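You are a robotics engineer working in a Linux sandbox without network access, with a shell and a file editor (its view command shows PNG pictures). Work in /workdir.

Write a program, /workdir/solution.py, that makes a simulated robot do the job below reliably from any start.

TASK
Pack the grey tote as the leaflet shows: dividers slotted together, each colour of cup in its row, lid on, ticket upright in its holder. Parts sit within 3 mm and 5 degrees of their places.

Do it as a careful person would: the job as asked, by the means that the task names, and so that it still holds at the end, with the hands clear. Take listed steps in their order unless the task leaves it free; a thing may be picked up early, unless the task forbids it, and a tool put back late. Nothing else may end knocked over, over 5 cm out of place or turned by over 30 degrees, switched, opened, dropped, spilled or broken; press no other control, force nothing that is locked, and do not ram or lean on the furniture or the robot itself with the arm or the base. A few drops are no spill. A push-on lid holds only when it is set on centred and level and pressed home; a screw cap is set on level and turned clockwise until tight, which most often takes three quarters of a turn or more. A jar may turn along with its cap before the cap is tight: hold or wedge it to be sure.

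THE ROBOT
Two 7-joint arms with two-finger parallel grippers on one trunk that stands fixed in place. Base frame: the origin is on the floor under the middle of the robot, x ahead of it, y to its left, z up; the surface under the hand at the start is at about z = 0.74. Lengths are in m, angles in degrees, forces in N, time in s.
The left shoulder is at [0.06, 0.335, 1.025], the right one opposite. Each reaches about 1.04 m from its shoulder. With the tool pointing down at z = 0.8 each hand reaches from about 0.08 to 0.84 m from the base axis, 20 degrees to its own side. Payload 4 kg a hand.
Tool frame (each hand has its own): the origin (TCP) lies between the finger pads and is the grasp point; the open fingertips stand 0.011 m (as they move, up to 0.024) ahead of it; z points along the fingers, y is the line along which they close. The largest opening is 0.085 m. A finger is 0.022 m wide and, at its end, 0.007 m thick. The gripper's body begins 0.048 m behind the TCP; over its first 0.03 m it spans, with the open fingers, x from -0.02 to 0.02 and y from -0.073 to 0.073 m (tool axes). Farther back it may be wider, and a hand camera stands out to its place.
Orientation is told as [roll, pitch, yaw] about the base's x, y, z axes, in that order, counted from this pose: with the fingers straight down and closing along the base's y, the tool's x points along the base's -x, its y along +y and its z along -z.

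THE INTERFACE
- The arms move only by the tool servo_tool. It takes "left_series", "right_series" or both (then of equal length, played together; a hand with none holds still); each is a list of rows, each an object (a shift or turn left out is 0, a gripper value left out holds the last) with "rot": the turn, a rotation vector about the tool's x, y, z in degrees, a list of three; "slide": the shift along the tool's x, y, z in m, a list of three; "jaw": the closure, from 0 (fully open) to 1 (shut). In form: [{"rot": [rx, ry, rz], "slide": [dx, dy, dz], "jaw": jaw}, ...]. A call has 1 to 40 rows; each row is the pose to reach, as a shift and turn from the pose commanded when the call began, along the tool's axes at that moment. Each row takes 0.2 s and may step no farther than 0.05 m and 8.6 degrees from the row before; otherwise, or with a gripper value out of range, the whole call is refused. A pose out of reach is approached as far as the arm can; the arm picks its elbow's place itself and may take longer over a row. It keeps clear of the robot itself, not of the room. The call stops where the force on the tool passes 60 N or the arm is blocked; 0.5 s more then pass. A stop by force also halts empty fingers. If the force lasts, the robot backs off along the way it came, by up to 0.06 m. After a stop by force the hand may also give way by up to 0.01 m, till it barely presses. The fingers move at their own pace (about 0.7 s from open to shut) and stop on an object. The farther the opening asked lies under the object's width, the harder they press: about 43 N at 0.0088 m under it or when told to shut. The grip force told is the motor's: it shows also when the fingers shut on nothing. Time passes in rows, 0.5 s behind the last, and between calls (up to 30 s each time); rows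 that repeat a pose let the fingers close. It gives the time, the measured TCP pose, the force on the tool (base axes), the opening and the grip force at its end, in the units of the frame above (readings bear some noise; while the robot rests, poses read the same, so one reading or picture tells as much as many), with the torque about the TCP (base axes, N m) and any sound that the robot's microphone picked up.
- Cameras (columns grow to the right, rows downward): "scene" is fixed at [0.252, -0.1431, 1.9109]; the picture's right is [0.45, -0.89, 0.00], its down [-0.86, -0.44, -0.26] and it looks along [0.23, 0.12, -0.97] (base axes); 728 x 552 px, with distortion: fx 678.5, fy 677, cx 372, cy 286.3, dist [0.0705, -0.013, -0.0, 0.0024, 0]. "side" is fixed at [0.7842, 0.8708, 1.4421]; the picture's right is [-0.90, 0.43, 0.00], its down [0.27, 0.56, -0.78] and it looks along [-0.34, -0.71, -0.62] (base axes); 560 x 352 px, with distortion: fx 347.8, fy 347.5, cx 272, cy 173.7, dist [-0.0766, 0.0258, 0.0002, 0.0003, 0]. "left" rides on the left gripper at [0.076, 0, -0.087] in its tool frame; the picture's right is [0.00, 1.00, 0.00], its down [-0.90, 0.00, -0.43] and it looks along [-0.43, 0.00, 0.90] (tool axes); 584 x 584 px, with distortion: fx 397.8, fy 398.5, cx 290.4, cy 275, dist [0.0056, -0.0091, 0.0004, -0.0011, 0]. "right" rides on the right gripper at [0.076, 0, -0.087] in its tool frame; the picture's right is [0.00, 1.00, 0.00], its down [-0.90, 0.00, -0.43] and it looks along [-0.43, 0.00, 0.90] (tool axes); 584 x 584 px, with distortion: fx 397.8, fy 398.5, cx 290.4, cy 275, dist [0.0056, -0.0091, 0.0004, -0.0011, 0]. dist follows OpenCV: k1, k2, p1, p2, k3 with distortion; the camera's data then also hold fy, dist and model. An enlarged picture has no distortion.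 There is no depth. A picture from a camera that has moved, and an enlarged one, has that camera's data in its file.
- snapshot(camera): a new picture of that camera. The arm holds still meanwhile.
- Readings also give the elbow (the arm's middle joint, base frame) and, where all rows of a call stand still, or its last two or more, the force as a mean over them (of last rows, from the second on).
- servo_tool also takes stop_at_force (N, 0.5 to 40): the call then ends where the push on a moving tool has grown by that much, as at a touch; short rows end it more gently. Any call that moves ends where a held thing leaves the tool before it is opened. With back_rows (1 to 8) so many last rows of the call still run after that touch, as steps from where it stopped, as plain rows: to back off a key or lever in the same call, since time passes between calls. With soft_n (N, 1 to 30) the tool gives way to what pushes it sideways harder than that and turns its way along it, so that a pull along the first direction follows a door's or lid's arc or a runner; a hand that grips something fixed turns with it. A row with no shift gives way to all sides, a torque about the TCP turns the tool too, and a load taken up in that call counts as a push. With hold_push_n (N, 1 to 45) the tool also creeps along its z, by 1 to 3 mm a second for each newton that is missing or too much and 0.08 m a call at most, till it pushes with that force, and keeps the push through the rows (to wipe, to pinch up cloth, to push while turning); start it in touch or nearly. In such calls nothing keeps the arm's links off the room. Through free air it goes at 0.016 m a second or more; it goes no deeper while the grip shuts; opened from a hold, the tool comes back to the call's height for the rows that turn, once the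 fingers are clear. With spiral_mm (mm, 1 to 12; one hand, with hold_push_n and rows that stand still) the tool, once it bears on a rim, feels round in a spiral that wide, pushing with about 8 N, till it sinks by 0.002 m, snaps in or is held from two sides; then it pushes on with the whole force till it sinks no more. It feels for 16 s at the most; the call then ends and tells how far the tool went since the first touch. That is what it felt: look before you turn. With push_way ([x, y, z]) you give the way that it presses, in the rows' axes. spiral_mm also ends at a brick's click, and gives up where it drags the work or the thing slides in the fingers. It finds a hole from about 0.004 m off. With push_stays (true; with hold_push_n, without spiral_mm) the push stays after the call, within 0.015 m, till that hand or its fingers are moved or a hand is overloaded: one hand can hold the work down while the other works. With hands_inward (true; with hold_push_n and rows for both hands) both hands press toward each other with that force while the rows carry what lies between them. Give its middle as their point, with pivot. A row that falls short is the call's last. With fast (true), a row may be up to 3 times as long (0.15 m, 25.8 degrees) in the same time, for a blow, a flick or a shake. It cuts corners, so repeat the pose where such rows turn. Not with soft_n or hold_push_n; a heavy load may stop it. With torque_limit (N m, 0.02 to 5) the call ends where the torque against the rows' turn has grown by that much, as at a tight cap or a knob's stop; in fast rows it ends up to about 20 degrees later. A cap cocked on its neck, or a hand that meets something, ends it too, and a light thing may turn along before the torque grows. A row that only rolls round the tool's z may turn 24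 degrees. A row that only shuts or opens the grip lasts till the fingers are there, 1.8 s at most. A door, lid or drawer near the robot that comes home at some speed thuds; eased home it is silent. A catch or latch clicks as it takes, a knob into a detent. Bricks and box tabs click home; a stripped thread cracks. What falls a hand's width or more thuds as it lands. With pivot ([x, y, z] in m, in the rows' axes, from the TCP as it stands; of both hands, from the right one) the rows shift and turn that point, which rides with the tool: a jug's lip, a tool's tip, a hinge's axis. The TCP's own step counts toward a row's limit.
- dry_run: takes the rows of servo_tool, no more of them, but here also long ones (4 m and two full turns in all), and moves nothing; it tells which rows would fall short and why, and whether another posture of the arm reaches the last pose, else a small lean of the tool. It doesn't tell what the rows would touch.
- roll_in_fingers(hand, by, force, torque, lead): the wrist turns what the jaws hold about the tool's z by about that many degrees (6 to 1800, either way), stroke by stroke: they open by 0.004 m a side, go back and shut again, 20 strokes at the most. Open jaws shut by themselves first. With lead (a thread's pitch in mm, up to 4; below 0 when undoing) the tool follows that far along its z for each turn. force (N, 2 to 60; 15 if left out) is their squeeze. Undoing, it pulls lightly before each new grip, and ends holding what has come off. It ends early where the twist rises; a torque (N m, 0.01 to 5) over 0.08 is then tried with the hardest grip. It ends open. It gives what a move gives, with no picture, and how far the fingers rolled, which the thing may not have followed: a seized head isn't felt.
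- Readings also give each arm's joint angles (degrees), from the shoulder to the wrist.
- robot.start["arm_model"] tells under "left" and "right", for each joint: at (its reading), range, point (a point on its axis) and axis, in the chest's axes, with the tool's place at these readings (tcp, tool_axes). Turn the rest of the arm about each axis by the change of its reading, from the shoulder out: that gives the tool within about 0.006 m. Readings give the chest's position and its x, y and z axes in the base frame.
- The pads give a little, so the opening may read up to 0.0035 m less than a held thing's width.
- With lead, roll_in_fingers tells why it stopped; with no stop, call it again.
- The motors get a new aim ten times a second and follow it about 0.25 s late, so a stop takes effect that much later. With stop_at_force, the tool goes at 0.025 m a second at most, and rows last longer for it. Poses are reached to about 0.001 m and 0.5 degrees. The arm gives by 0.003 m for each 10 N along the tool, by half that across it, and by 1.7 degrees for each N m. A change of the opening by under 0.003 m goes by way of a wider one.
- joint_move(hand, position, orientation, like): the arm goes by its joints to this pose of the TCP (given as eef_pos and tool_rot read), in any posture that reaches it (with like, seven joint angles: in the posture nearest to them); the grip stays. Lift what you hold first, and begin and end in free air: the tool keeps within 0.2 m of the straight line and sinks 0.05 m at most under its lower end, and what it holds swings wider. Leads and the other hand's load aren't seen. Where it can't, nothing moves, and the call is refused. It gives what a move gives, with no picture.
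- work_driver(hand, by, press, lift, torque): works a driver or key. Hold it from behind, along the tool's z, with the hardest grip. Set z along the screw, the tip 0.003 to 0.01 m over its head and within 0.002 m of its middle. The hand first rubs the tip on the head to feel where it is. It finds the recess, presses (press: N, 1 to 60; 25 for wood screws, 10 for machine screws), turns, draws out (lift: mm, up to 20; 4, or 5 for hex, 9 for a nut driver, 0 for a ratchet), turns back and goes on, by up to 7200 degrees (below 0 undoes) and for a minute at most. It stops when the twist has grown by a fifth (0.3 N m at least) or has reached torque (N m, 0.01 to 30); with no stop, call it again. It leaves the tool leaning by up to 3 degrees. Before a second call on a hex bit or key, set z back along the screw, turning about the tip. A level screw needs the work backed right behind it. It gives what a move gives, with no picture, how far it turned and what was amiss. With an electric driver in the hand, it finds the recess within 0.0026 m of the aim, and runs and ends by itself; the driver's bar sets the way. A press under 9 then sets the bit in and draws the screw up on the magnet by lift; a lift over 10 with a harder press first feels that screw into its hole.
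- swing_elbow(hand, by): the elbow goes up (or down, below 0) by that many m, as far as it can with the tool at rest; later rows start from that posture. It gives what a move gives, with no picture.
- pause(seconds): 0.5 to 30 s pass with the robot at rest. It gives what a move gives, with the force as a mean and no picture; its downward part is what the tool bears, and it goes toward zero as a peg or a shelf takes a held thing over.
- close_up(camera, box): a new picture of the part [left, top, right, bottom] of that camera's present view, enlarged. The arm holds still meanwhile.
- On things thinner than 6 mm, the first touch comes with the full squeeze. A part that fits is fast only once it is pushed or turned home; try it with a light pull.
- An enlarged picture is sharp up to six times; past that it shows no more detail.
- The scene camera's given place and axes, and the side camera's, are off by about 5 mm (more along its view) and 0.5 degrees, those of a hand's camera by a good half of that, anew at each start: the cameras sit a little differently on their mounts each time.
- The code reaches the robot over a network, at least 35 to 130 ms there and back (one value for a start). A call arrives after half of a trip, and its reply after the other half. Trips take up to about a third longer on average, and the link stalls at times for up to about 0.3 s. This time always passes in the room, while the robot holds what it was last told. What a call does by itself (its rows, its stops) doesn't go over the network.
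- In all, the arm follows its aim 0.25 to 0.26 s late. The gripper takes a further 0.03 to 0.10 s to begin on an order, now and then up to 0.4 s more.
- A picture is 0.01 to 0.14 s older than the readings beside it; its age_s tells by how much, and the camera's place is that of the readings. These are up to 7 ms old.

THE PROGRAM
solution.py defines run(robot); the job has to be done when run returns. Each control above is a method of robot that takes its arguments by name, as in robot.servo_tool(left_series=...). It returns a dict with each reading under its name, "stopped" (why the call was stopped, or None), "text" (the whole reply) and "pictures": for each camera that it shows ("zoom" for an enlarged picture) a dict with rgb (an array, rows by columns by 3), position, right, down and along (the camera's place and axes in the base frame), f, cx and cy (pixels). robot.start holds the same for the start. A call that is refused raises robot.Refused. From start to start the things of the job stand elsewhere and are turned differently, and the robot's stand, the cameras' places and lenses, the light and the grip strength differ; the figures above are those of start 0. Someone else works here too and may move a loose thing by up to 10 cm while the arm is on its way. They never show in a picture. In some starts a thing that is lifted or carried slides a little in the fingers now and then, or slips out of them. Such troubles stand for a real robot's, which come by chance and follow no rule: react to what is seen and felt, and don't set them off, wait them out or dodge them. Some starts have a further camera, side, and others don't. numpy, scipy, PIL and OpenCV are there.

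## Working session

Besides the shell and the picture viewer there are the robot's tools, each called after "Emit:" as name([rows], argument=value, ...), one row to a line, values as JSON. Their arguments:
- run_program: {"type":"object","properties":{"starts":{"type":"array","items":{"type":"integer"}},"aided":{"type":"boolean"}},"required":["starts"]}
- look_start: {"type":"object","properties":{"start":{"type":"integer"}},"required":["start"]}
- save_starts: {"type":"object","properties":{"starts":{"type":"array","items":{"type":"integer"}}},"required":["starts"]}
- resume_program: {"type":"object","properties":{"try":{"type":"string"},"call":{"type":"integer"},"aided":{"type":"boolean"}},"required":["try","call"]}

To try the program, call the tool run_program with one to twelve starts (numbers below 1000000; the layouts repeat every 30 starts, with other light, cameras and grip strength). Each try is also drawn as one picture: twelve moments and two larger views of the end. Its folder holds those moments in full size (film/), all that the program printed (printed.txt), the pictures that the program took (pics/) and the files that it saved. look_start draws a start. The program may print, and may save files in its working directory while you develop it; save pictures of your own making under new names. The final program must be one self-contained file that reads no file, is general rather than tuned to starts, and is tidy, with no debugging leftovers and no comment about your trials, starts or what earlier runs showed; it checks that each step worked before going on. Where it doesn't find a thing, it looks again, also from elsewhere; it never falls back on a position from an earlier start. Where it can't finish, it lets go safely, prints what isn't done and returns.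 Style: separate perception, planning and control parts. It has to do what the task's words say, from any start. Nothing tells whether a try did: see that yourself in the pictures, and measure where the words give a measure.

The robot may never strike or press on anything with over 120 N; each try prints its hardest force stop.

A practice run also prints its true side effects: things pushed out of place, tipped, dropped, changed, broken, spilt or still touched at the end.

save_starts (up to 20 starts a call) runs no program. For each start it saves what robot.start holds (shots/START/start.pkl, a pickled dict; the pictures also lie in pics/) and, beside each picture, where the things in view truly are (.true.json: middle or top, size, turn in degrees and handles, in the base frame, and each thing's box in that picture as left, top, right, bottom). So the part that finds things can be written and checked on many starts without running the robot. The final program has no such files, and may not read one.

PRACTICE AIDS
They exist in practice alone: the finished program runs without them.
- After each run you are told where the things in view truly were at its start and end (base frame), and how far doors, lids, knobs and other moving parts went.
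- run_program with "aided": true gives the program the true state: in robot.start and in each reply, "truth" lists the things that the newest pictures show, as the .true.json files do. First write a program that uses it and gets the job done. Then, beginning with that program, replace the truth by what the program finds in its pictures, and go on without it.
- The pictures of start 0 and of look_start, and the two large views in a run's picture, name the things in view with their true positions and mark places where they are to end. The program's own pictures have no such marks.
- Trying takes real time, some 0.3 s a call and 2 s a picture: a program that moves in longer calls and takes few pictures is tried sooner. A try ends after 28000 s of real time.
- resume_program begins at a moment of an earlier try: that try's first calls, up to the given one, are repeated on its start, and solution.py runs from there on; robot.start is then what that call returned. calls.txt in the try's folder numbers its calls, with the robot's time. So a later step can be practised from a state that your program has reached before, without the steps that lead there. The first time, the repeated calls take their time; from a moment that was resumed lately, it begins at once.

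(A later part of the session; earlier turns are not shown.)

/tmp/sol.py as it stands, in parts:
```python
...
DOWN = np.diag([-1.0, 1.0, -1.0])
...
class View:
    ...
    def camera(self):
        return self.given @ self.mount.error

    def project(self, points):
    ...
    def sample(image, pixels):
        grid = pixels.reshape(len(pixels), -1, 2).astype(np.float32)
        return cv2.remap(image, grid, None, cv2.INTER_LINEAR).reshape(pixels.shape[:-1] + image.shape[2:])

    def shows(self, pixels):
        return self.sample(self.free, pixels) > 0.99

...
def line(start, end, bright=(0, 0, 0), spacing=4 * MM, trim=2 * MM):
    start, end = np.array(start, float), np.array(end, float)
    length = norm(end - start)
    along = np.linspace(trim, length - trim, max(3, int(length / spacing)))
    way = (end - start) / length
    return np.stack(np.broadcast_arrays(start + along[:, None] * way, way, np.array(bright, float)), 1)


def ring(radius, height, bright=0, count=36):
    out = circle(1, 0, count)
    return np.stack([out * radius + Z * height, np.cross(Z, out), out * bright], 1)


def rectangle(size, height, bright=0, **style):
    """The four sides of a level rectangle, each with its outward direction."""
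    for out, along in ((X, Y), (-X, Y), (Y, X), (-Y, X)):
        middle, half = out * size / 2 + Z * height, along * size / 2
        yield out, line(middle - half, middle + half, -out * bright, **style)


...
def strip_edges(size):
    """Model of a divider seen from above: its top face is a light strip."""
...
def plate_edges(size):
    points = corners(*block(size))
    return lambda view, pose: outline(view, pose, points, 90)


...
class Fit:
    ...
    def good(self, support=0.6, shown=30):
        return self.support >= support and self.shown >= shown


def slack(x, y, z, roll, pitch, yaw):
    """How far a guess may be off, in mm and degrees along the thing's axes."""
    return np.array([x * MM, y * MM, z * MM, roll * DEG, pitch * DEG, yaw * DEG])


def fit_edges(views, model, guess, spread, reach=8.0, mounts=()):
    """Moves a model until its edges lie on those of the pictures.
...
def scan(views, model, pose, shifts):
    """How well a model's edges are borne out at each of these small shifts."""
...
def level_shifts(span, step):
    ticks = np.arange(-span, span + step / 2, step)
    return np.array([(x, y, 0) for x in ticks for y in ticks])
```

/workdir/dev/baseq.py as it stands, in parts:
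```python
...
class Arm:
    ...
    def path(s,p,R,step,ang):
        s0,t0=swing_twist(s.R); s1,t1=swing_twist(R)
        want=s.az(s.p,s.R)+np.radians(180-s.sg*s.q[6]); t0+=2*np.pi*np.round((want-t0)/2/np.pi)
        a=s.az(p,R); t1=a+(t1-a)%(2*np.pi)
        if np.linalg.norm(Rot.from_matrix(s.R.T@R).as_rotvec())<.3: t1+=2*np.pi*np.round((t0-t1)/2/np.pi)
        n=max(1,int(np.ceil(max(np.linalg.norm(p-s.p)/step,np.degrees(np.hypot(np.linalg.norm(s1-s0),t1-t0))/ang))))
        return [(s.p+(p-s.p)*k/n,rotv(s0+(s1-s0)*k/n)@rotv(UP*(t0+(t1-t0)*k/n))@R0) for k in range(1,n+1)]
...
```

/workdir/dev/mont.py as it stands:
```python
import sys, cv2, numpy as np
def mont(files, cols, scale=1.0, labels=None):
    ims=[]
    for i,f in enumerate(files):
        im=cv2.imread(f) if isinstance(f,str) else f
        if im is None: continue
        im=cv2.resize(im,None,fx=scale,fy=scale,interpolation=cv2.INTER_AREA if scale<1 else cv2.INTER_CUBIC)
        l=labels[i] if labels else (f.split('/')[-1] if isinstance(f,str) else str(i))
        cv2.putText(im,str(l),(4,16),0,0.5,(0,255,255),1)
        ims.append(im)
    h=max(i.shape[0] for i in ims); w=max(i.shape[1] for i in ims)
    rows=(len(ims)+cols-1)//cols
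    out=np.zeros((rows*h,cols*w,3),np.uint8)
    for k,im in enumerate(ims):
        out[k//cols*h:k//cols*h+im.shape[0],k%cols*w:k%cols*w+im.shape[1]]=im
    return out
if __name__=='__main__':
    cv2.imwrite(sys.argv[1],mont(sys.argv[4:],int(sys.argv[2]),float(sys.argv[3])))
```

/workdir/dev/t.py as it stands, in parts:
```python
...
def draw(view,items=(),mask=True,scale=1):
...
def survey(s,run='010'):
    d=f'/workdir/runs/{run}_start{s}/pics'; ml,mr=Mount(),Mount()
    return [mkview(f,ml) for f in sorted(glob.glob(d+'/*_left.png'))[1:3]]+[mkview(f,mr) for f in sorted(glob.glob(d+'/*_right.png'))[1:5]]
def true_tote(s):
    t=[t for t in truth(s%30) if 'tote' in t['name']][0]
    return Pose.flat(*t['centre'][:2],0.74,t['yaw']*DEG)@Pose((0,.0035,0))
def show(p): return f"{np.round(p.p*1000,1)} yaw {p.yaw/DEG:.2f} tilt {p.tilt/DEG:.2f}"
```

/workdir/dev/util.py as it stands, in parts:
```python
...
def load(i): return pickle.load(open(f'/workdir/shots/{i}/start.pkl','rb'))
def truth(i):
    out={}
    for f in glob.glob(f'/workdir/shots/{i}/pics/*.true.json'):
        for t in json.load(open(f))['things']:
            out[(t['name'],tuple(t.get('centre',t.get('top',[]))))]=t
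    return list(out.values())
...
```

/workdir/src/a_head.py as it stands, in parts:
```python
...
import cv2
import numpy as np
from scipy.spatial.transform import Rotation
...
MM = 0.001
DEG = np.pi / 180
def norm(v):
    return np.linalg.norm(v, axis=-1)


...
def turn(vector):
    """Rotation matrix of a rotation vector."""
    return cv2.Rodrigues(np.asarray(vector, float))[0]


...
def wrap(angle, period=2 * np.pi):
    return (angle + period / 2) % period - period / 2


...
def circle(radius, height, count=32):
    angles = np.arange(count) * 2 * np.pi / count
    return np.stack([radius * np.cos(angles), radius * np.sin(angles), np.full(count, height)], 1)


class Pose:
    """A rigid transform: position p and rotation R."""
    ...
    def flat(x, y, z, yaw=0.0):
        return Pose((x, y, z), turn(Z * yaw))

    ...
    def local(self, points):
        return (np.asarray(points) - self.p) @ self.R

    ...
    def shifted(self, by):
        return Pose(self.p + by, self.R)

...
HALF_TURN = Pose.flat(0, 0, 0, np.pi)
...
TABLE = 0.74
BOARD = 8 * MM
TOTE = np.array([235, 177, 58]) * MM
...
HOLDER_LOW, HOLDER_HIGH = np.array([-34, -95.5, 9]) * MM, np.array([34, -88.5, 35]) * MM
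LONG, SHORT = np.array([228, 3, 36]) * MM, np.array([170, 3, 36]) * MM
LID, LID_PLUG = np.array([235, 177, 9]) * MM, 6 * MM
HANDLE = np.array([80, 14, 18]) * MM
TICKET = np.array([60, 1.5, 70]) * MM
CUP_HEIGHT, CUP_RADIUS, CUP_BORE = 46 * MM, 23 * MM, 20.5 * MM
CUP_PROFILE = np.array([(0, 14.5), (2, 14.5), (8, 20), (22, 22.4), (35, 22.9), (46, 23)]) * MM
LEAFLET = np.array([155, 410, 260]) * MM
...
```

```bash
cd /workdir && sed -i 's/^import numpy as np$/import numpy as np\nfrom scipy import fft/' src/a_head.py && cat > src/c_find.py <<'EOF'


# ------------------------------------------------------ seeking from above


class Ground:
    """A level grid on which pictures are laid flat to seek shapes in them."""

    def __init__(self, middle=(0.66, 0.0), span=(0.48, 0.80), cell=2 * MM):
        self.cell = cell
        self.shape = tuple(fft.next_fast_len(int(2 * half / cell)) for half in span)
        self.origin = np.array(middle[:2]) - np.array(self.shape) * cell / 2
        self.places = self.origin + np.moveaxis(np.indices(self.shape), 0, -1) * cell

    def field(self, views, height, feature):
        """A feature of the flattened pictures, as a mean over those that show the place."""
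        points = np.dstack([self.places, np.full(self.shape, height)])
        total, count = 0, 0
        for view in views:
            pixels = view.project(points)
            shown = cv2.erode(view.shows(pixels).astype(np.float32), None)
            total, count = total + feature(view.sample(view.rgb, pixels)) * shown, count + shown
        return total / np.maximum(count, 1)

    def match(self, values, points, weights, yaws, turning=False):
        """Best score and yaw, at each place, of a template of weighted points.

        With turning, values and weights are edge directions as doubled angles.
        """
        spectrum = fft.fft2(values.astype(np.complex64))
        best, best_yaw = np.full(self.shape, -np.inf), np.zeros(self.shape)
        for yaw in yaws:
            cells = np.round(Pose.flat(0, 0, 0, yaw)(points)[:, :2] / self.cell).astype(int) % self.shape
            kernel = np.zeros(self.shape, np.complex64)
            np.add.at(kernel, tuple(cells.T), weights * (np.exp(2j * yaw) if turning else 1))
            score = fft.ifft2(spectrum * fft.fft2(kernel).conj()).real
            best_yaw[score > best] = yaw
            best = np.maximum(best, score)
        return best, best_yaw

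    def peaks(self, score, yaw, least, spacing, most):
        """The best separate places of a match, as level poses on the table."""
        score, found = score.copy(), []
        while len(found) < most and score.max() > least:
            cell = np.unravel_index(score.argmax(), self.shape)
            found.append(Pose.flat(*self.places[cell], TABLE, yaw[cell]))
            score[norm(self.places - self.places[cell]) < spacing] = -np.inf
        return found

    def seek_outline(self, views, height, edges, yaws, least, spacing, most):
        """Level poses at which the pictures show these edges at this height."""
        directions = -(edges[:, 1, 0] + 1j * edges[:, 1, 1]) ** 2 / len(edges)
        matched = self.match(self.field(views, height, edge_directions), edges[:, 0], directions, yaws, True)
        return self.peaks(*matched, least, spacing, most)


def edge_directions(rgb):
    slope = (cv2.Sobel(rgb, -1, 0, 1, scale=1 / 8) + 1j * cv2.Sobel(rgb, -1, 1, 0, scale=1 / 8))
    doubled = (slope ** 2).mean(-1)
    doubled *= 1 / (np.abs(doubled) + 30)
    return cv2.GaussianBlur(doubled.real, (0, 0), 0.8) + 1j * cv2.GaussianBlur(doubled.imag, (0, 0), 0.8)


def paleness(rgb):
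    return np.clip((rgb.min(-1) - 70) / 50, 0, 1)


def yellowness(rgb):
    return np.clip(((rgb[..., :2].min(-1) - rgb[..., 2]) / (rgb.sum(-1) + 30) - 0.16) / 0.08, 0, 1)


def pale_ridges(rgb):
    pale = np.ascontiguousarray(rgb.min(-1))
    return np.clip(cv2.morphologyEx(pale, cv2.MORPH_TOPHAT, np.ones((5, 5))) / (pale + 10) / 0.4, 0, 1)


def median_colour(views, points):
    colours = np.concatenate([view.colours(points) for view in views])
    return np.median(colours, 0) if len(colours) >= 4 else np.full(3, np.nan)


def patch(size, height, middle=(0, 0), count=6):
    """A small level grid of points."""
    ticks = np.linspace(-0.5, 0.5, count)
    return np.array([(middle[0] + u * size[0], middle[1] + v * size[1], height) for u in ticks for v in ticks])


# ------------------------------------------------------------ tote and lid

BOX_OUTLINE = np.concatenate([edges for _, edges in rectangle(TOTE, 0)])
HALF_CIRCLE = np.arange(0, 180, 2.5) * DEG


def handle_contrast(views, lid):
    """Brightness of the place of a lid's handle against the lid around it."""
    handle = median_colour(views, lid(patch(HANDLE * 0.6, LID[2] + HANDLE[2])))
    around = median_colour(views, lid(np.concatenate([patch((0.12, 0.02), LID[2], (0, y)) for y in (-0.05, 0.05)])))
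    return handle.mean() / around.mean()


def find_tote(views):
    """The open tote's pose; which way round it stands is left open."""
    fits = []
    for guess in Ground(cell=3 * MM).seek_outline(views, TABLE + TOTE[2], BOX_OUTLINE, HALF_CIRCLE, 0.2, 0.08, 3):
        fit = fit_edges(views, tote_edges, guess, slack(10, 10, 1, 0.05, 0.05, 3), 10)
        lid_like = handle_contrast(views, fit.pose.shifted(Z * BOARD)) < 0.6
        if fit.good(0.25, 60) and not lid_like:
            fits.append(fit)
    return max(fits, key=lambda fit: fit.support).pose if fits else None


def holder_darkness(views, tote):
    """How dark the place of the ticket holder is against the wall beside it; None if unseen."""
    ratios = []
    for view in views:
        eye = tote.local(view.camera.p)
        if HOLDER_LOW[1] - eye[1] > 0.25 * (eye[2] - HOLDER_HIGH[2]):
            middle, beside = (
                median_colour([view], tote([(x, HOLDER_LOW[1], z * MM) for x in xs for z in (26, 30, 34)])).mean()
                for xs in (np.linspace(-0.025, 0.025, 8), (-0.07, -0.06, -0.05, 0.05, 0.06, 0.07)))
            ratios.append(middle / beside)
    return np.nanmedian(ratios) if np.isfinite(ratios).any() else None


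def find_lid(views):
    guesses = Ground(cell=3 * MM).seek_outline(views, TABLE + BOARD + LID[2], BOX_OUTLINE, HALF_CIRCLE, 0.15, 0.05, 6)
    fits = [fit_edges(views, lid_edges, guess.shifted(Z * BOARD), slack(10, 10, 4, 2, 2, 3), 10) for guess in guesses]
    fits = [fit for fit in fits if fit.good(0.4, 60) and handle_contrast(views, fit.pose) < 0.6]
    return max(fits, key=lambda fit: fit.support).pose if fits else None


def find_leaflet(views):
    """The middle of the leaflet's foot, x pointing the way that it leans."""
    half = LEAFLET[1] / 2
    paper = patch((0.02, 2 * half - 0.01), 0, (0.018, 0), 12)
    front = patch((0.02, 2 * half), 0, (-0.018, 0), 12)
    ends = np.concatenate([patch((0.02, 0.02), 0, (0.005, side * (half + 0.025))) for side in (-1, 1)])
    weights = np.repeat([1 / len(paper), -0.8 / len(front), -0.2 / len(ends)], [len(paper), len(front), len(ends)])
    ground = Ground(cell=4 * MM)
    matched = ground.match(ground.field(views, TABLE + 5 * MM, paleness), np.concatenate([paper, front, ends]),
                           weights, np.arange(-40, 41, 2) * DEG)
    return next(iter(ground.peaks(*matched, 0.4, 1, 1)), None)


# ---------------------------------------------------- dividers and ticket


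def find_standing_dividers(views, ground):
    """Sizes and poses of the dividers that stand on the board."""
    top = TABLE + BOARD + LONG[2]
    ridges = ground.field(views, top, pale_ridges)
    count, labels = cv2.connectedComponents(cv2.dilate((ridges > 0.55).astype(np.uint8), np.ones((3, 3))))
    found = []
    for label in np.flatnonzero(np.bincount(labels.ravel(), minlength=count) > 150)[1:]:
        (x, y), sides, angle = cv2.minAreaRect(ground.places[labels == label].astype(np.float32))
        length = max(sides) - 2 * ground.cell
        size = LONG if length > (LONG[0] + SHORT[0]) / 2 else SHORT
        if min(sides) < 0.02 and abs(length - size[0]) < 0.02:
            guess = Pose.flat(x, y, TABLE + BOARD, (angle + (0 if sides[0] > sides[1] else 90)) * DEG)
            fit = fit_edges(views, strip_edges(size), guess, slack(4, 3, 2, 0.1, 0.5, 2), 4)
            if fit.good(0.45, 60):
                found.append((size, fit.pose))
    return found


def find_standing_ticket(views):
    ground = Ground()
    middle = TABLE + BOARD + TICKET[2] / 2
    yellow = cv2.GaussianBlur(ground.field(views, middle, yellowness), (0, 0), 3)
    face = np.array([(x, 0, z) for x in np.linspace(-26, 26, 6) for z in np.linspace(16, 66, 6)]) * MM
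    around = np.array([(x, 0, z) for x, z in [(s * 36, z) for s in (-1, 1) for z in (20, 35, 50, 65)]
                       + [(x, 77) for x in (-25, -10, 10, 25)]]) * MM
    shifts, fits = level_shifts(0.024, 0.002), []
    for spot in ground.peaks(yellow, 0 * yellow, 0.15, 0.06, 4):
        best = 0.4, None
        for yaw in HALF_CIRCLE[::2]:
            pose = Pose.flat(*spot.p[:2], TABLE + BOARD, yaw)
            score = (seen_share(views, pose(face) + shifts[:, None], yellowness)
                     - seen_share(views, pose(around) + shifts[:, None], yellowness))
            if score.max() > best[0]:
                best = score.max(), pose.shifted(shifts[score.argmax()])
        if best[1]:
            fits.append((best[0], fit_edges(views, plate_edges(TICKET), best[1], slack(3, 3, 2, 2, 0.5, 4), 5)))
    return max(fits, key=lambda item: item[0] * item[1].support)[1].pose if fits else None


def seen_share(views, points, feature):
    """Mean of a colour feature over each row of points, where they are shown."""
    total, count = 0, 1e-6
    for view in views:
        pixels = view.project(points)
        shown = view.shows(pixels)
        total, count = total + (feature(view.sample(view.rgb, pixels)) * shown).sum(1), count + shown.sum(1)
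    return total / count


# -------------------------------------------------------------------- cups

CUP_MIDDLE = Z * CUP_HEIGHT / 2
ON_ITS_SIDE = Pose((0, 0, 21.5 * MM), turn(Y * 87 * DEG)) @ Pose(-CUP_MIDDLE)
UPSIDE_DOWN = Pose(Z * CUP_HEIGHT, turn(Y * np.pi))
CUP_SIDE = np.concatenate([
    line((a[0] - CUP_HEIGHT / 2, side * a[1], 0), (b[0] - CUP_HEIGHT / 2, side * b[1], 0), trim=MM)
    for a, b in (((0, 0), CUP_PROFILE[0]), CUP_PROFILE[[1, 2]], CUP_PROFILE[[2, 3]], CUP_PROFILE[[3, 5]],
                 (CUP_PROFILE[5], (CUP_HEIGHT, 0))) for side in (-1, 1)])


@dataclass(eq=False)
class Cup:
    colour: str
    pose: Pose
    support: float = 1.0

    @property
    def middle(self):
        return self.pose(CUP_MIDDLE)

    @property
    def upright(self):
        return self.pose.tilt < 12 * DEG

    @property
    def lying(self):
        return 60 * DEG < self.pose.tilt < 120 * DEG


def colour_name(rgb):
    red, green, blue = rgb / rgb.sum()
    if blue - max(red, green) > 0.09:
        return "blue"
    if green - (red + blue) / 2 > 0.042 and green > red:
        return "green"
    return "white" if max(red, green, blue) - min(red, green, blue) < 0.085 else None


def cup_colour(views, pose):
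    """The colour of a cup, taken from its rim and from the upper part of its wall."""
    points = np.concatenate([circle(radius * MM, height * MM) for radius, height in ((21.7, 46), (17, 40), (13, 30))])
    return colour_name(median_colour(views, pose(points)))


def cup_slack(pose):
    return slack(3, 5, 5, 8, 2, 0.01) if 1 < pose.tilt < 2 else slack(5, 5, 5, 0.7, 0.7, 0.01)


def fit_cup(views, spot):
    """The cup near this spot, tried standing, lying and upside down; None if there is none."""
    views = [view for view in views if view.shows(view.project(spot.p + CUP_MIDDLE + circle(0.01, 0, 4))).all()]
    if not views:
        return None
    shifts, tries = level_shifts(0.008, 0.002), []
    rests = [Pose(), UPSIDE_DOWN] + [Pose.flat(0, 0, 0, yaw * DEG) @ ON_ITS_SIDE for yaw in range(0, 360, 15)]
    for rest in rests:
        pose = Pose(spot.p + Z * BOARD / 2) @ rest
        scores = scan(views, cup_edges, pose, shifts)
        tries.append((scores.max(), pose.shifted(shifts[scores.argmax()])))
    guesses = [tries[0][1]] + [pose for _, pose in sorted(tries[1:], key=lambda item: -item[0])[:3]]
    fits = [fit_edges(views, cup_edges, guess, cup_slack(guess), 4) for guess in guesses]
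    fit = max(fits, key=lambda fit: fit.support)
    colour = cup_colour(views, fit.pose)
    return Cup(colour, fit.pose, fit.support) if colour and fit.good(0.3) else None


def find_cups(views, ground):
    rim = ring((CUP_RADIUS + CUP_BORE) / 2, 0)
    spots = ground.seek_outline(views, TABLE + BOARD / 2 + CUP_HEIGHT, rim, [0], 0.25, 0.03, 24)
    spots += ground.seek_outline(views, TABLE + CUP_RADIUS, CUP_SIDE, np.arange(0, 360, 15) * DEG, 0.3, 0.03, 24)
    cups = []
    for spot in spots:
        if all(norm(spot.p[:2] - cup.middle[:2]) > 0.02 or cup.support < 0.7 for cup in cups):
            cups += filter(None, [fit_cup(views, spot)])
    kept = []
    for cup in sorted(cups, key=lambda cup: -cup.support):
        if all(norm(cup.middle - other.middle) > 0.038 for other in kept):
            kept.append(cup)
    return kept
EOF
cat > /tmp/a.py <<'EOF'
import sys; sys.path.insert(0,'dev')
from t import *
ims=[]
for s in map(int,sys.argv[1:]):
    vs=survey(s); t0=time.time(); T=find_tote(vs); tt=true_tote(s); t1=time.time()
    f=fit_edges(vs,tote_edges,T,slack(10,10,.3,.05,.05,3),8,[vs[0].mount,vs[-1].mount]); T=f.pose
    print(s,'tote',np.round((T.p-tt.p)*1e3,1),round(wrap(T.yaw-tt.yaw,np.pi)/DEG,1),round(f.support,2),'holder',holder_darkness(vs,tt),holder_darkness(vs,tt@HALF_TURN),round(t1-t0,1))
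    L=find_lid(vs[:2]); F=find_leaflet(vs); K=find_standing_ticket(vs[:2]); D=find_standing_dividers(vs[:2],Ground())
    print('  lid',L and show(L),'leaf',F and show(F),'ticket',K and show(K),len(D),[int(d[0][0]*1000) for d in D],round(time.time()-t1,1))
    t1=time.time(); C=find_cups(vs,Ground()); tc=[t for t in truth(s) if 'cup' in t['name']]; o=[]
    for c in C:
        t=min(tc,key=lambda t:norm(c.middle-t['centre'])); e=(c.middle-t['centre'])*1e3
        o.append(f"{c.colour[0]}{c.support:.2f}"+('' if c.upright else f'/{c.pose.tilt/DEG:.0f}')+(f"({norm(e):.0f}{'' if t['name'][0]==c.colour[0] and abs(t['tilt']-c.pose.tilt/DEG)<20 else 'BAD'})" if norm(e)<20 else f"@{c.middle[0]:.2f},{c.middle[1]:.2f}"))
    print('  ',len(C),' '.join(o),'missed',[t['centre'] for t in tc if min(norm(c.middle-t['centre']) for c in C)>.02],round(time.time()-t1,1))
    it=[(T,tote_edges)]+[(c.pose,cup_edges,(0,255,255)) for c in C]+[(p,strip_edges(z)) for z,p in D]
    if L: it.append((L,lid_edges))
    if K: it.append((K,plate_edges(TICKET)))
    if F: it.append((F,lambda v,p:np.concatenate([line((0,-.205,.005),(0,.205,.005))]+[line((0,y,.005),(.155,y,.26)) for y in(-.205,.205)])))
    ims+=[draw(v,it,False) for v in vs]
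cv2.imwrite('v/a.png',mont(ims[:6],3,1))
EOF
python3 /tmp/a.py 1 2 3 5 7 11 13 18
```

```text
1 tote [-272.5 -246.4   -0.1] 64.6 0.6 holder None None 1.4
  lid [755.  395.8 752.4] yaw 114.40 tilt 0.38 leaf [812.   4. 740.] yaw -8.00 tilt 0.00 ticket [443.6 238.2 747.9] yaw 86.01 tilt 0.22 5 [170, 170, 170, 228, 228] 3.1
   29 w0.70/87@1.11,-0.16 g0.69/87(7) b0.62@0.41,-0.35 b0.61@0.84,-0.42 w0.60(9) g0.59(7) b0.58/88(8) w0.57/88(8) g0.56(8) w0.55/87(9) w0.55(6) g0.54(8) w0.53/87@1.12,-0.05 b0.53(7) w0.48/87@0.86,0.12 w0.48/87@0.97,0.13 w0.46/88@0.23,-0.11 w0.45/87@0.91,-0.17 w0.45/87@0.85,0.03 w0.45/87@1.05,-0.09 w0.44@1.06,0.01 w0.43/87@0.98,-0.09 w0.42/87@0.83,-0.12 w0.39/87@0.98,-0.05 w0.37@0.83,-0.02 w0.34/86@0.73,0.29 w0.32/87@0.85,0.34 w0.32/87@0.66,0.45 w0.31/87@0.95,0.09 missed [] 15.2
2 tote [-1.7  2.3 -1.2] 0.3 0.98 holder None None 1.3
  lid [670.  362.6 745.5] yaw 90.44 tilt 1.06 leaf [788.  64. 740.] yaw -4.00 tilt 0.00 ticket [439.4 261.4 747.9] yaw 90.17 tilt 0.48 5 [170, 170, 170, 228, 228] 2.7
   25 w0.89/87(3) w0.80(3) g0.80(3) g0.79(3) g0.74(3) g0.70(3) b0.70(2) w0.70(3) w0.68(3) b0.55/180(6BAD) w0.55/87@0.82,0.21 w0.55/87@0.81,0.15 b0.54/86@0.82,-0.31 b0.53@0.51,-0.28 w0.52/88@0.80,-0.06 w0.51/87@0.86,0.16 w0.48/87@0.80,-0.10 w0.45/87@0.24,-0.11 w0.45/180@0.86,0.23 w0.43/88@0.82,0.04 w0.41/88@0.60,0.45 w0.40/87@0.93,0.08 w0.38/87@0.98,0.18 w0.37/87@0.83,0.08 w0.34/87@0.72,0.27 missed [] 14.9
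3 tote [-1.5 -2.2  0.1] -0.1 1.0 holder None None 1.4
  lid [765.1 365.3 746.6] yaw 80.09 tilt 0.31 leaf [792. -80. 740.] yaw 0.00 tilt 0.00 ticket None 5 [170, 170, 170, 228, 228] 2.1
   23 g0.89(2) w0.87/87(3) w0.85(3) w0.82(2) w0.80/87(4BAD) b0.77(2) w0.75(1BAD) b0.71@0.72,-0.26 b0.66@0.42,-0.51 g0.62/180(8BAD) g0.62(2) w0.54/87@0.93,-0.27 w0.54/87@1.08,-0.09 w0.50/88@1.10,-0.04 b0.48(4) w0.48/88@0.93,-0.09 w0.47/87@0.82,0.04 w0.45/88@0.24,-0.12 w0.44/87@0.83,-0.24 w0.39/180@0.98,-0.14 w0.37/87@0.84,-0.06 w0.34/87@0.81,0.27 w0.33/86@0.80,0.16 missed [] 13.2
5 tote [-0.9  0.3 -0.9] 0.5 1.0 holder None None 1.3
  lid [796.3 361.5 747.2] yaw 8.30 tilt 0.16 leaf [844. -32. 740.] yaw 4.00 tilt 0.00 ticket None 5 [170, 170, 170, 228, 228] 2.9
   23 w0.84(0) g0.79(1) g0.76(2) b0.76(2) b0.74(1) w0.72(1) g0.69/88(2) w0.66/87@0.87,0.11 w0.65(0) w0.64(2) w0.57/87@1.00,-0.03 g0.53(5) w0.53/87@0.87,-0.15 w0.48/88@0.24,-0.11 b0.48@0.71,-0.38 w0.45/87@0.99,0.14 w0.44/87@1.01,0.01 b0.42@0.61,-0.24 b0.41/87@0.88,-0.05 w0.40/180@1.04,0.11 g0.39/180@0.89,-0.01 w0.39/180@1.05,-0.07 b0.30/87@0.70,-0.72 missed [] 15.8
7 tote [ 0.   1.8 -0. ] 0.1 1.0 holder None None 1.1
  lid [656.6 459.5 746.7] yaw 147.53 tilt 0.17 leaf [720.  88. 740.] yaw 2.00 tilt 0.00 ticket [348.2 299.8 748.1] yaw 92.58 tilt 0.47 5 [170, 170, 170, 228, 228] 2.8
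   27 g0.86(2) w0.86(3) w0.82(3) w0.81(2) g0.81(2) g0.80(3) b0.73(2) w0.73(3) b0.70@0.43,-0.18 b0.66@0.77,-0.35 b0.64/88(4) g0.55(6) w0.54/87@0.76,-0.07 w0.51/87@0.76,-0.03 w0.50/87@0.85,0.11 w0.48/88@0.24,-0.11 w0.46/87@0.37,0.39 w0.46/87@0.33,-0.19 b0.45/87@0.88,-0.64 w0.43/87@0.74,0.21 w0.43/87@0.84,0.20 w0.41/87@0.75,0.07 w0.36/87@0.98,-0.06 w0.35/87@0.76,0.11 w0.34/87@0.33,-0.27 b0.32/87@0.55,-0.66 b0.31/87@0.89,-0.75 missed [] 13.1
11 tote [-3.1 -3.2 -3.5] -0.2 1.0 holder None None 1.2
  lid [781.  343.1 742. ] yaw 101.58 tilt 0.43 leaf [872. -40. 740.] yaw -8.00 tilt 0.00 ticket None 5 [170, 170, 170, 228, 228] 2.9
   25 g0.89(4) w0.77(4) g0.75(5) g0.74(4) w0.74(5) g0.73(5) w0.69(5) b0.63(4) b0.62@0.63,-0.59 w0.57(6) w0.55/87@1.04,-0.03 w0.52/87@0.93,0.09 b0.49@0.81,-0.22 w0.49/86@0.88,-0.16 w0.48/87@0.99,-0.10 b0.48/87(5) w0.48/87@0.97,-0.17 w0.45/180@1.08,-0.11 w0.45/88@0.24,-0.12 w0.44/87@0.92,-0.07 w0.43/87@0.87,-0.20 w0.42/87@1.03,0.10 w0.41/88@1.01,0.06 g0.40/180@0.92,-0.03 w0.30/87@0.24,0.03 missed [] 14.2
13 tote [-2.6  1.5 -0.4] 0.6 0.94 holder 0.5648888945579529 None 1.4
  lid [738.  387.1 746.8] yaw 178.32 tilt 0.22 leaf [872.  12. 740.] yaw -6.00 tilt 0.00 ticket None 5 [170, 170, 170, 228, 228] 3.0
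   28 g0.78(2) g0.77(3) w0.71/87(2) w0.67(2) b0.66@0.53,-0.47 b0.65(4) b0.65(4) w0.64/87@1.03,0.03 g0.64(3) g0.63(1) b0.62@0.70,-0.25 w0.61/86@0.89,-0.16 w0.59/87@1.01,-0.13 w0.57/180(6BAD) w0.52/86@0.89,-0.11 w0.50/87@1.01,0.00 w0.50/87@1.11,-0.04 w0.46/87@0.92,0.13 w0.45/88@0.24,-0.12 w0.43/87(7) w0.43/87@0.75,0.11 w0.41/87@0.82,0.32 w0.39/87@0.66,0.12 w0.38/87@0.83,0.27 w0.37@0.92,0.02 w0.36/87@1.06,-0.04 w0.35/87@0.91,-0.02 w0.31/87@0.64,0.32 missed [] 15.7
18 tote [-0.  -0.4  2.1] 0.4 1.0 holder None None 0.9
  lid [722.5 369.1 750.4] yaw 164.77 tilt 0.24 leaf [812.  16. 740.] yaw -2.00 tilt 0.00 ticket [435.7 241.3 748.2] yaw 91.61 tilt 0.68 5 [170, 170, 170, 228, 228] 3.1
   28 g0.84(4) b0.79/87@0.41,-0.21 b0.79/87@0.41,-0.36 w0.78(3) g0.75(2) b0.73/87(1) w0.72(2) g0.67(3) w0.57(4) w0.55/87@0.94,0.11 w0.54/87@1.10,0.04 w0.53(5) w0.48/87@0.83,-0.10 w0.46/88@0.83,-0.14 w0.46/87@0.95,0.18 b0.46(4) w0.45/87@0.24,-0.12 g0.44(4) w0.43/87@0.79,0.28 w0.42/87@0.85,0.14 w0.41/87@0.93,-0.15 w0.40/87@0.84,-0.01 w0.39/87@0.99,0.19 w0.38/87@0.99,-0.02 w0.38/87@0.78,0.23 w0.35@0.85,0.03 w0.33/87@0.83,0.09 w0.30/87@0.82,0.40 missed [] 14.5
```

View /workdir/v/a.png

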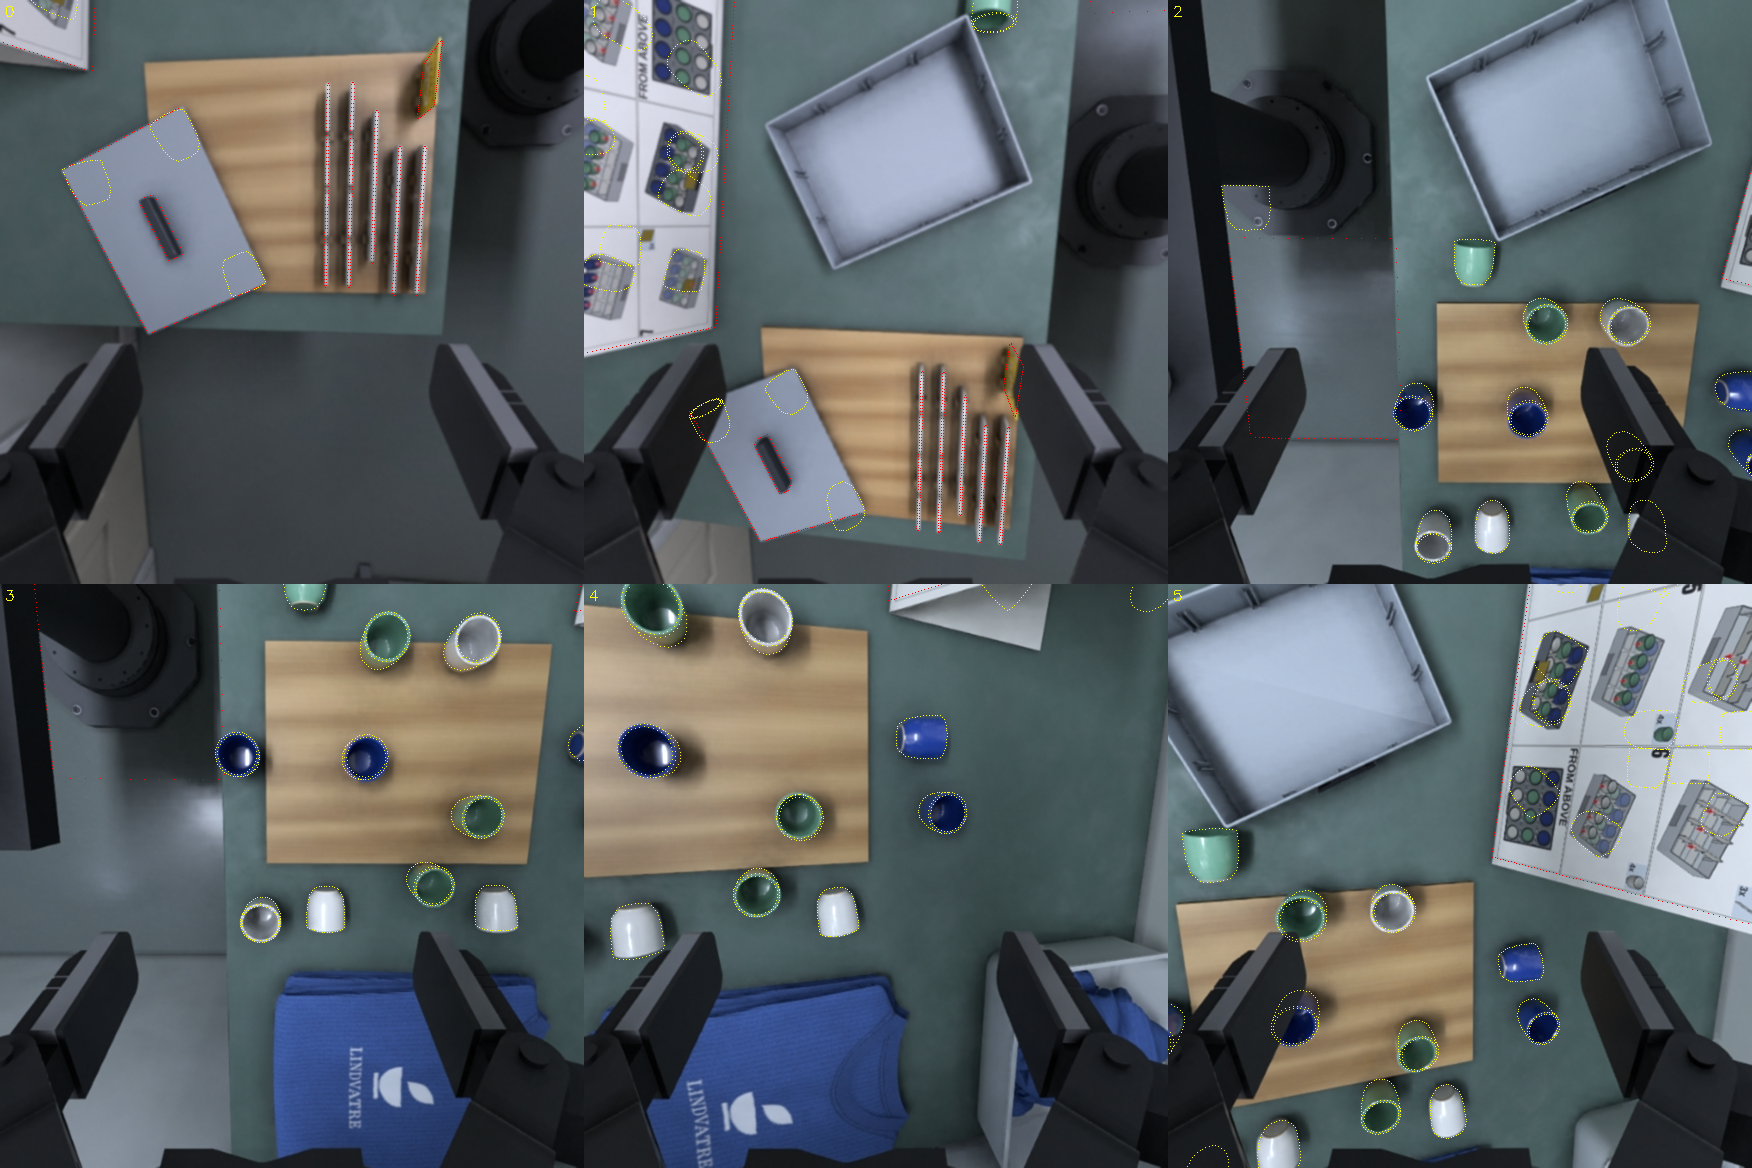

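```bash
cd /workdir && cat > /tmp/b.py <<'EOF'
import sys; sys.path.insert(0,'dev')
from t import *
from util import load
from scipy.spatial.transform import Rotation as Rot
for i in range(0,30,3):
    d=load(i)
    for s in ('left','right'):
        p=d['pictures'][s]; T=Pose(d[s+'_eef_pos'],Rot.from_euler('xyz',d[s+'_tool_rot'],degrees=True).as_matrix()@DOWN)
        print(i,s[0],T.local(p['position'])*1000,np.round(T.R.T@p['along']*100,1),p['rgb'].shape,round(p['f']),round(p['cx']),round(p['cy']),np.array(d[s+'_eef_pos']),d[s+'_tool_rot'],np.round(d[s+'_joint angles']))
print([k for k in d if k!='pictures'], d['pictures']['left'].keys(), d['pictures']['left']['right'],d['pictures']['left']['position'])
EOF
python3 /tmp/b.py; python3 dev/mont.py v/a.png 2 1.3 shots/0/pics/000_side.png shots/1/pics/000_side.png
```

```text
0 l [ 76.6   0.5 -86.5] [-42.9  -0.2  90.3] (584, 584, 3) 398 290 275 [0.52 0.15 1.  ] [0.0, 0.0, 0.0] [  4.  30. -28.  79.  14.  75. 148.]
0 r [ 76.35   0.   -86.43] [-42.9  -0.2  90.3] (584, 584, 3) 398 290 275 [ 0.47 -0.27  1.08] [0.0, -0.1, 0.0] [-36.  32. -76.  82.  30.  89. 142.]
3 l [ 77.1   0.3 -86.5] [-43.    0.1  90.3] (584, 584, 3) 398 290 275 [0.54 0.03 1.07] [0.0, 0.0, 0.0] [ 24.  38. -18.  49.  11.  94. 142.]
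3 r [ 76.15  -0.17 -86.33] [-42.9   0.   90.3] (584, 584, 3) 398 290 275 [ 0.45 -0.39  1.07] [0.0, -0.1, 0.1] [  45.   22.   76.   91.  -21.   84. -147.]
6 l [ 75.9   -0.35 -86.37] [-43.1   0.   90.2] (584, 584, 3) 398 290 275 [0.37 0.04 1.02] [0.1, -0.2, 0.0] [ 29.  19. -19.  90.   7.  73. 131.]
6 r [ 76.4   0.2 -86.2] [-43.2   0.   90.2] (584, 584, 3) 398 290 275 [ 0.46 -0.29  1.02] [0.0, 0.0, 0.0] [-41.  33. -77.  92.  33.  81. 141.]
9 l [ 76.5    0.73 -86.4 ] [-43.   -0.   90.3] (584, 584, 3) 398 290 275 [0.48 0.26 1.02] [0.0, 0.0, 0.1] [-18.  22. -40.  89.  15.  74. 156.]
9 r [ 76.3    0.08 -86.1 ] [-43.    0.1  90.3] (584, 584, 3) 398 290 275 [ 0.53 -0.13  1.02] [0.1, 0.0, 0.1] [  1.  34. -39.  73.  21.  80. 141.]
12 l [ 76.6  -0.7 -86.1] [-43.   -0.   90.3] (584, 584, 3) 398 290 275 [0.48 0.4  1.02] [0.0, 0.0, 0.0] [  18.   20.   39.   91.  -13.   74. -158.]
12 r [ 76.3  -0.2 -86.1] [-43.    0.   90.3] (584, 584, 3) 398 290 275 [ 0.45 -0.1   1.06] [0.0, 0.0, 0.0] [ 14.  21. -23.  80.   8.  81. 143.]
15 l [ 76.8   -0.47 -86.6 ] [-43.   -0.   90.3] (584, 584, 3) 398 290 275 [0.42 0.18 1.08] [0.0, 0.0, 0.1] [-16.  19. -54.  86.  15.  83. 142.]
15 r [ 76.05  -0.1  -86.03] [-43.    0.1  90.3] (584, 584, 3) 398 290 275 [ 0.52 -0.35  1.01] [0.0, -0.1, 0.0] [-42.  39. -71.  83.  37.  84. 150.]
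18 l [ 77.2    0.73 -86.5 ] [-43.1  -0.1  90.2] (584, 584, 3) 398 290 275 [0.51 0.19 1.  ] [0.0, 0.0, 0.1] [-13.  34. -52.  82.  26.  77. 140.]
18 r [ 76.6  -0.2 -85.9] [-43.2  -0.   90.2] (584, 584, 3) 398 290 275 [ 0.46 -0.29  1.05] [0.0, 0.0, 0.0] [-42.  44. -94.  88.  44.  94. 130.]
21 l [ 76.4   0.5 -86.5] [-43.1   0.1  90.3] (584, 584, 3) 398 290 275 [0.54 0.08 0.99] [0.0, 0.0, 0.0] [ 10.  38. -34.  69.  21.  79. 138.]
21 r [ 76.25   0.   -86.33] [-43.1   0.1  90.3] (584, 584, 3) 398 290 275 [ 0.52 -0.35  1.  ] [0.0, -0.1, 0.0] [-42.  39. -70.  85.  37.  81. 151.]
24 l [ 77.2  -0.4 -86.4] [-43.3  -0.2  90.1] (584, 584, 3) 398 290 275 [0.53 0.12 1.02] [0.0, 0.0, 0.0] [  8.  32. -29.  72.  15.  80. 144.]
24 r [ 76.25   0.   -85.73] [-43.2  -0.2  90.2] (584, 584, 3) 398 290 275 [ 0.49 -0.39  1.04] [0.0, -0.1, 0.0] [  28.   23.   54.   87.  -18.   80. -153.]
27 l [ 76.8  -0.1 -86.3] [-43.1  -0.1  90.2] (584, 584, 3) 398 290 275 [0.49 0.24 1.05] [0.0, 0.0, 0.0] [-19.  24. -47.  83.  17.  81. 152.]
27 r [ 76.2   0.1 -86.4] [-43.1  -0.1  90.2] (584, 584, 3) 398 290 275 [ 0.44 -0.14  1.06] [0.0, 0.0, 0.0] [ -3.  21. -42.  85.  14.  80. 140.]
['stopped', 'text', 'time_s', 'left_eef_pos', 'left_tool_rot', 'left_wrist_force', 'left_moment', 'left_width', 'left_grasp_force', 'left_joint angles', 'left_elbow', 'right_eef_pos', 'right_tool_rot', 'right_wrist_force', 'right_moment', 'right_width', 'right_grasp_force', 'right_joint angles', 'right_elbow', 'chest position', 'chest axes', 'arm_model'] dict_keys(['position', 'right', 'down', 'along', 'f', 'cx', 'cy', 'fy', 'dist', 'model', 'age_s', 'rgb']) [ 0.  1. -0.] [0.41 0.24 1.14]
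```

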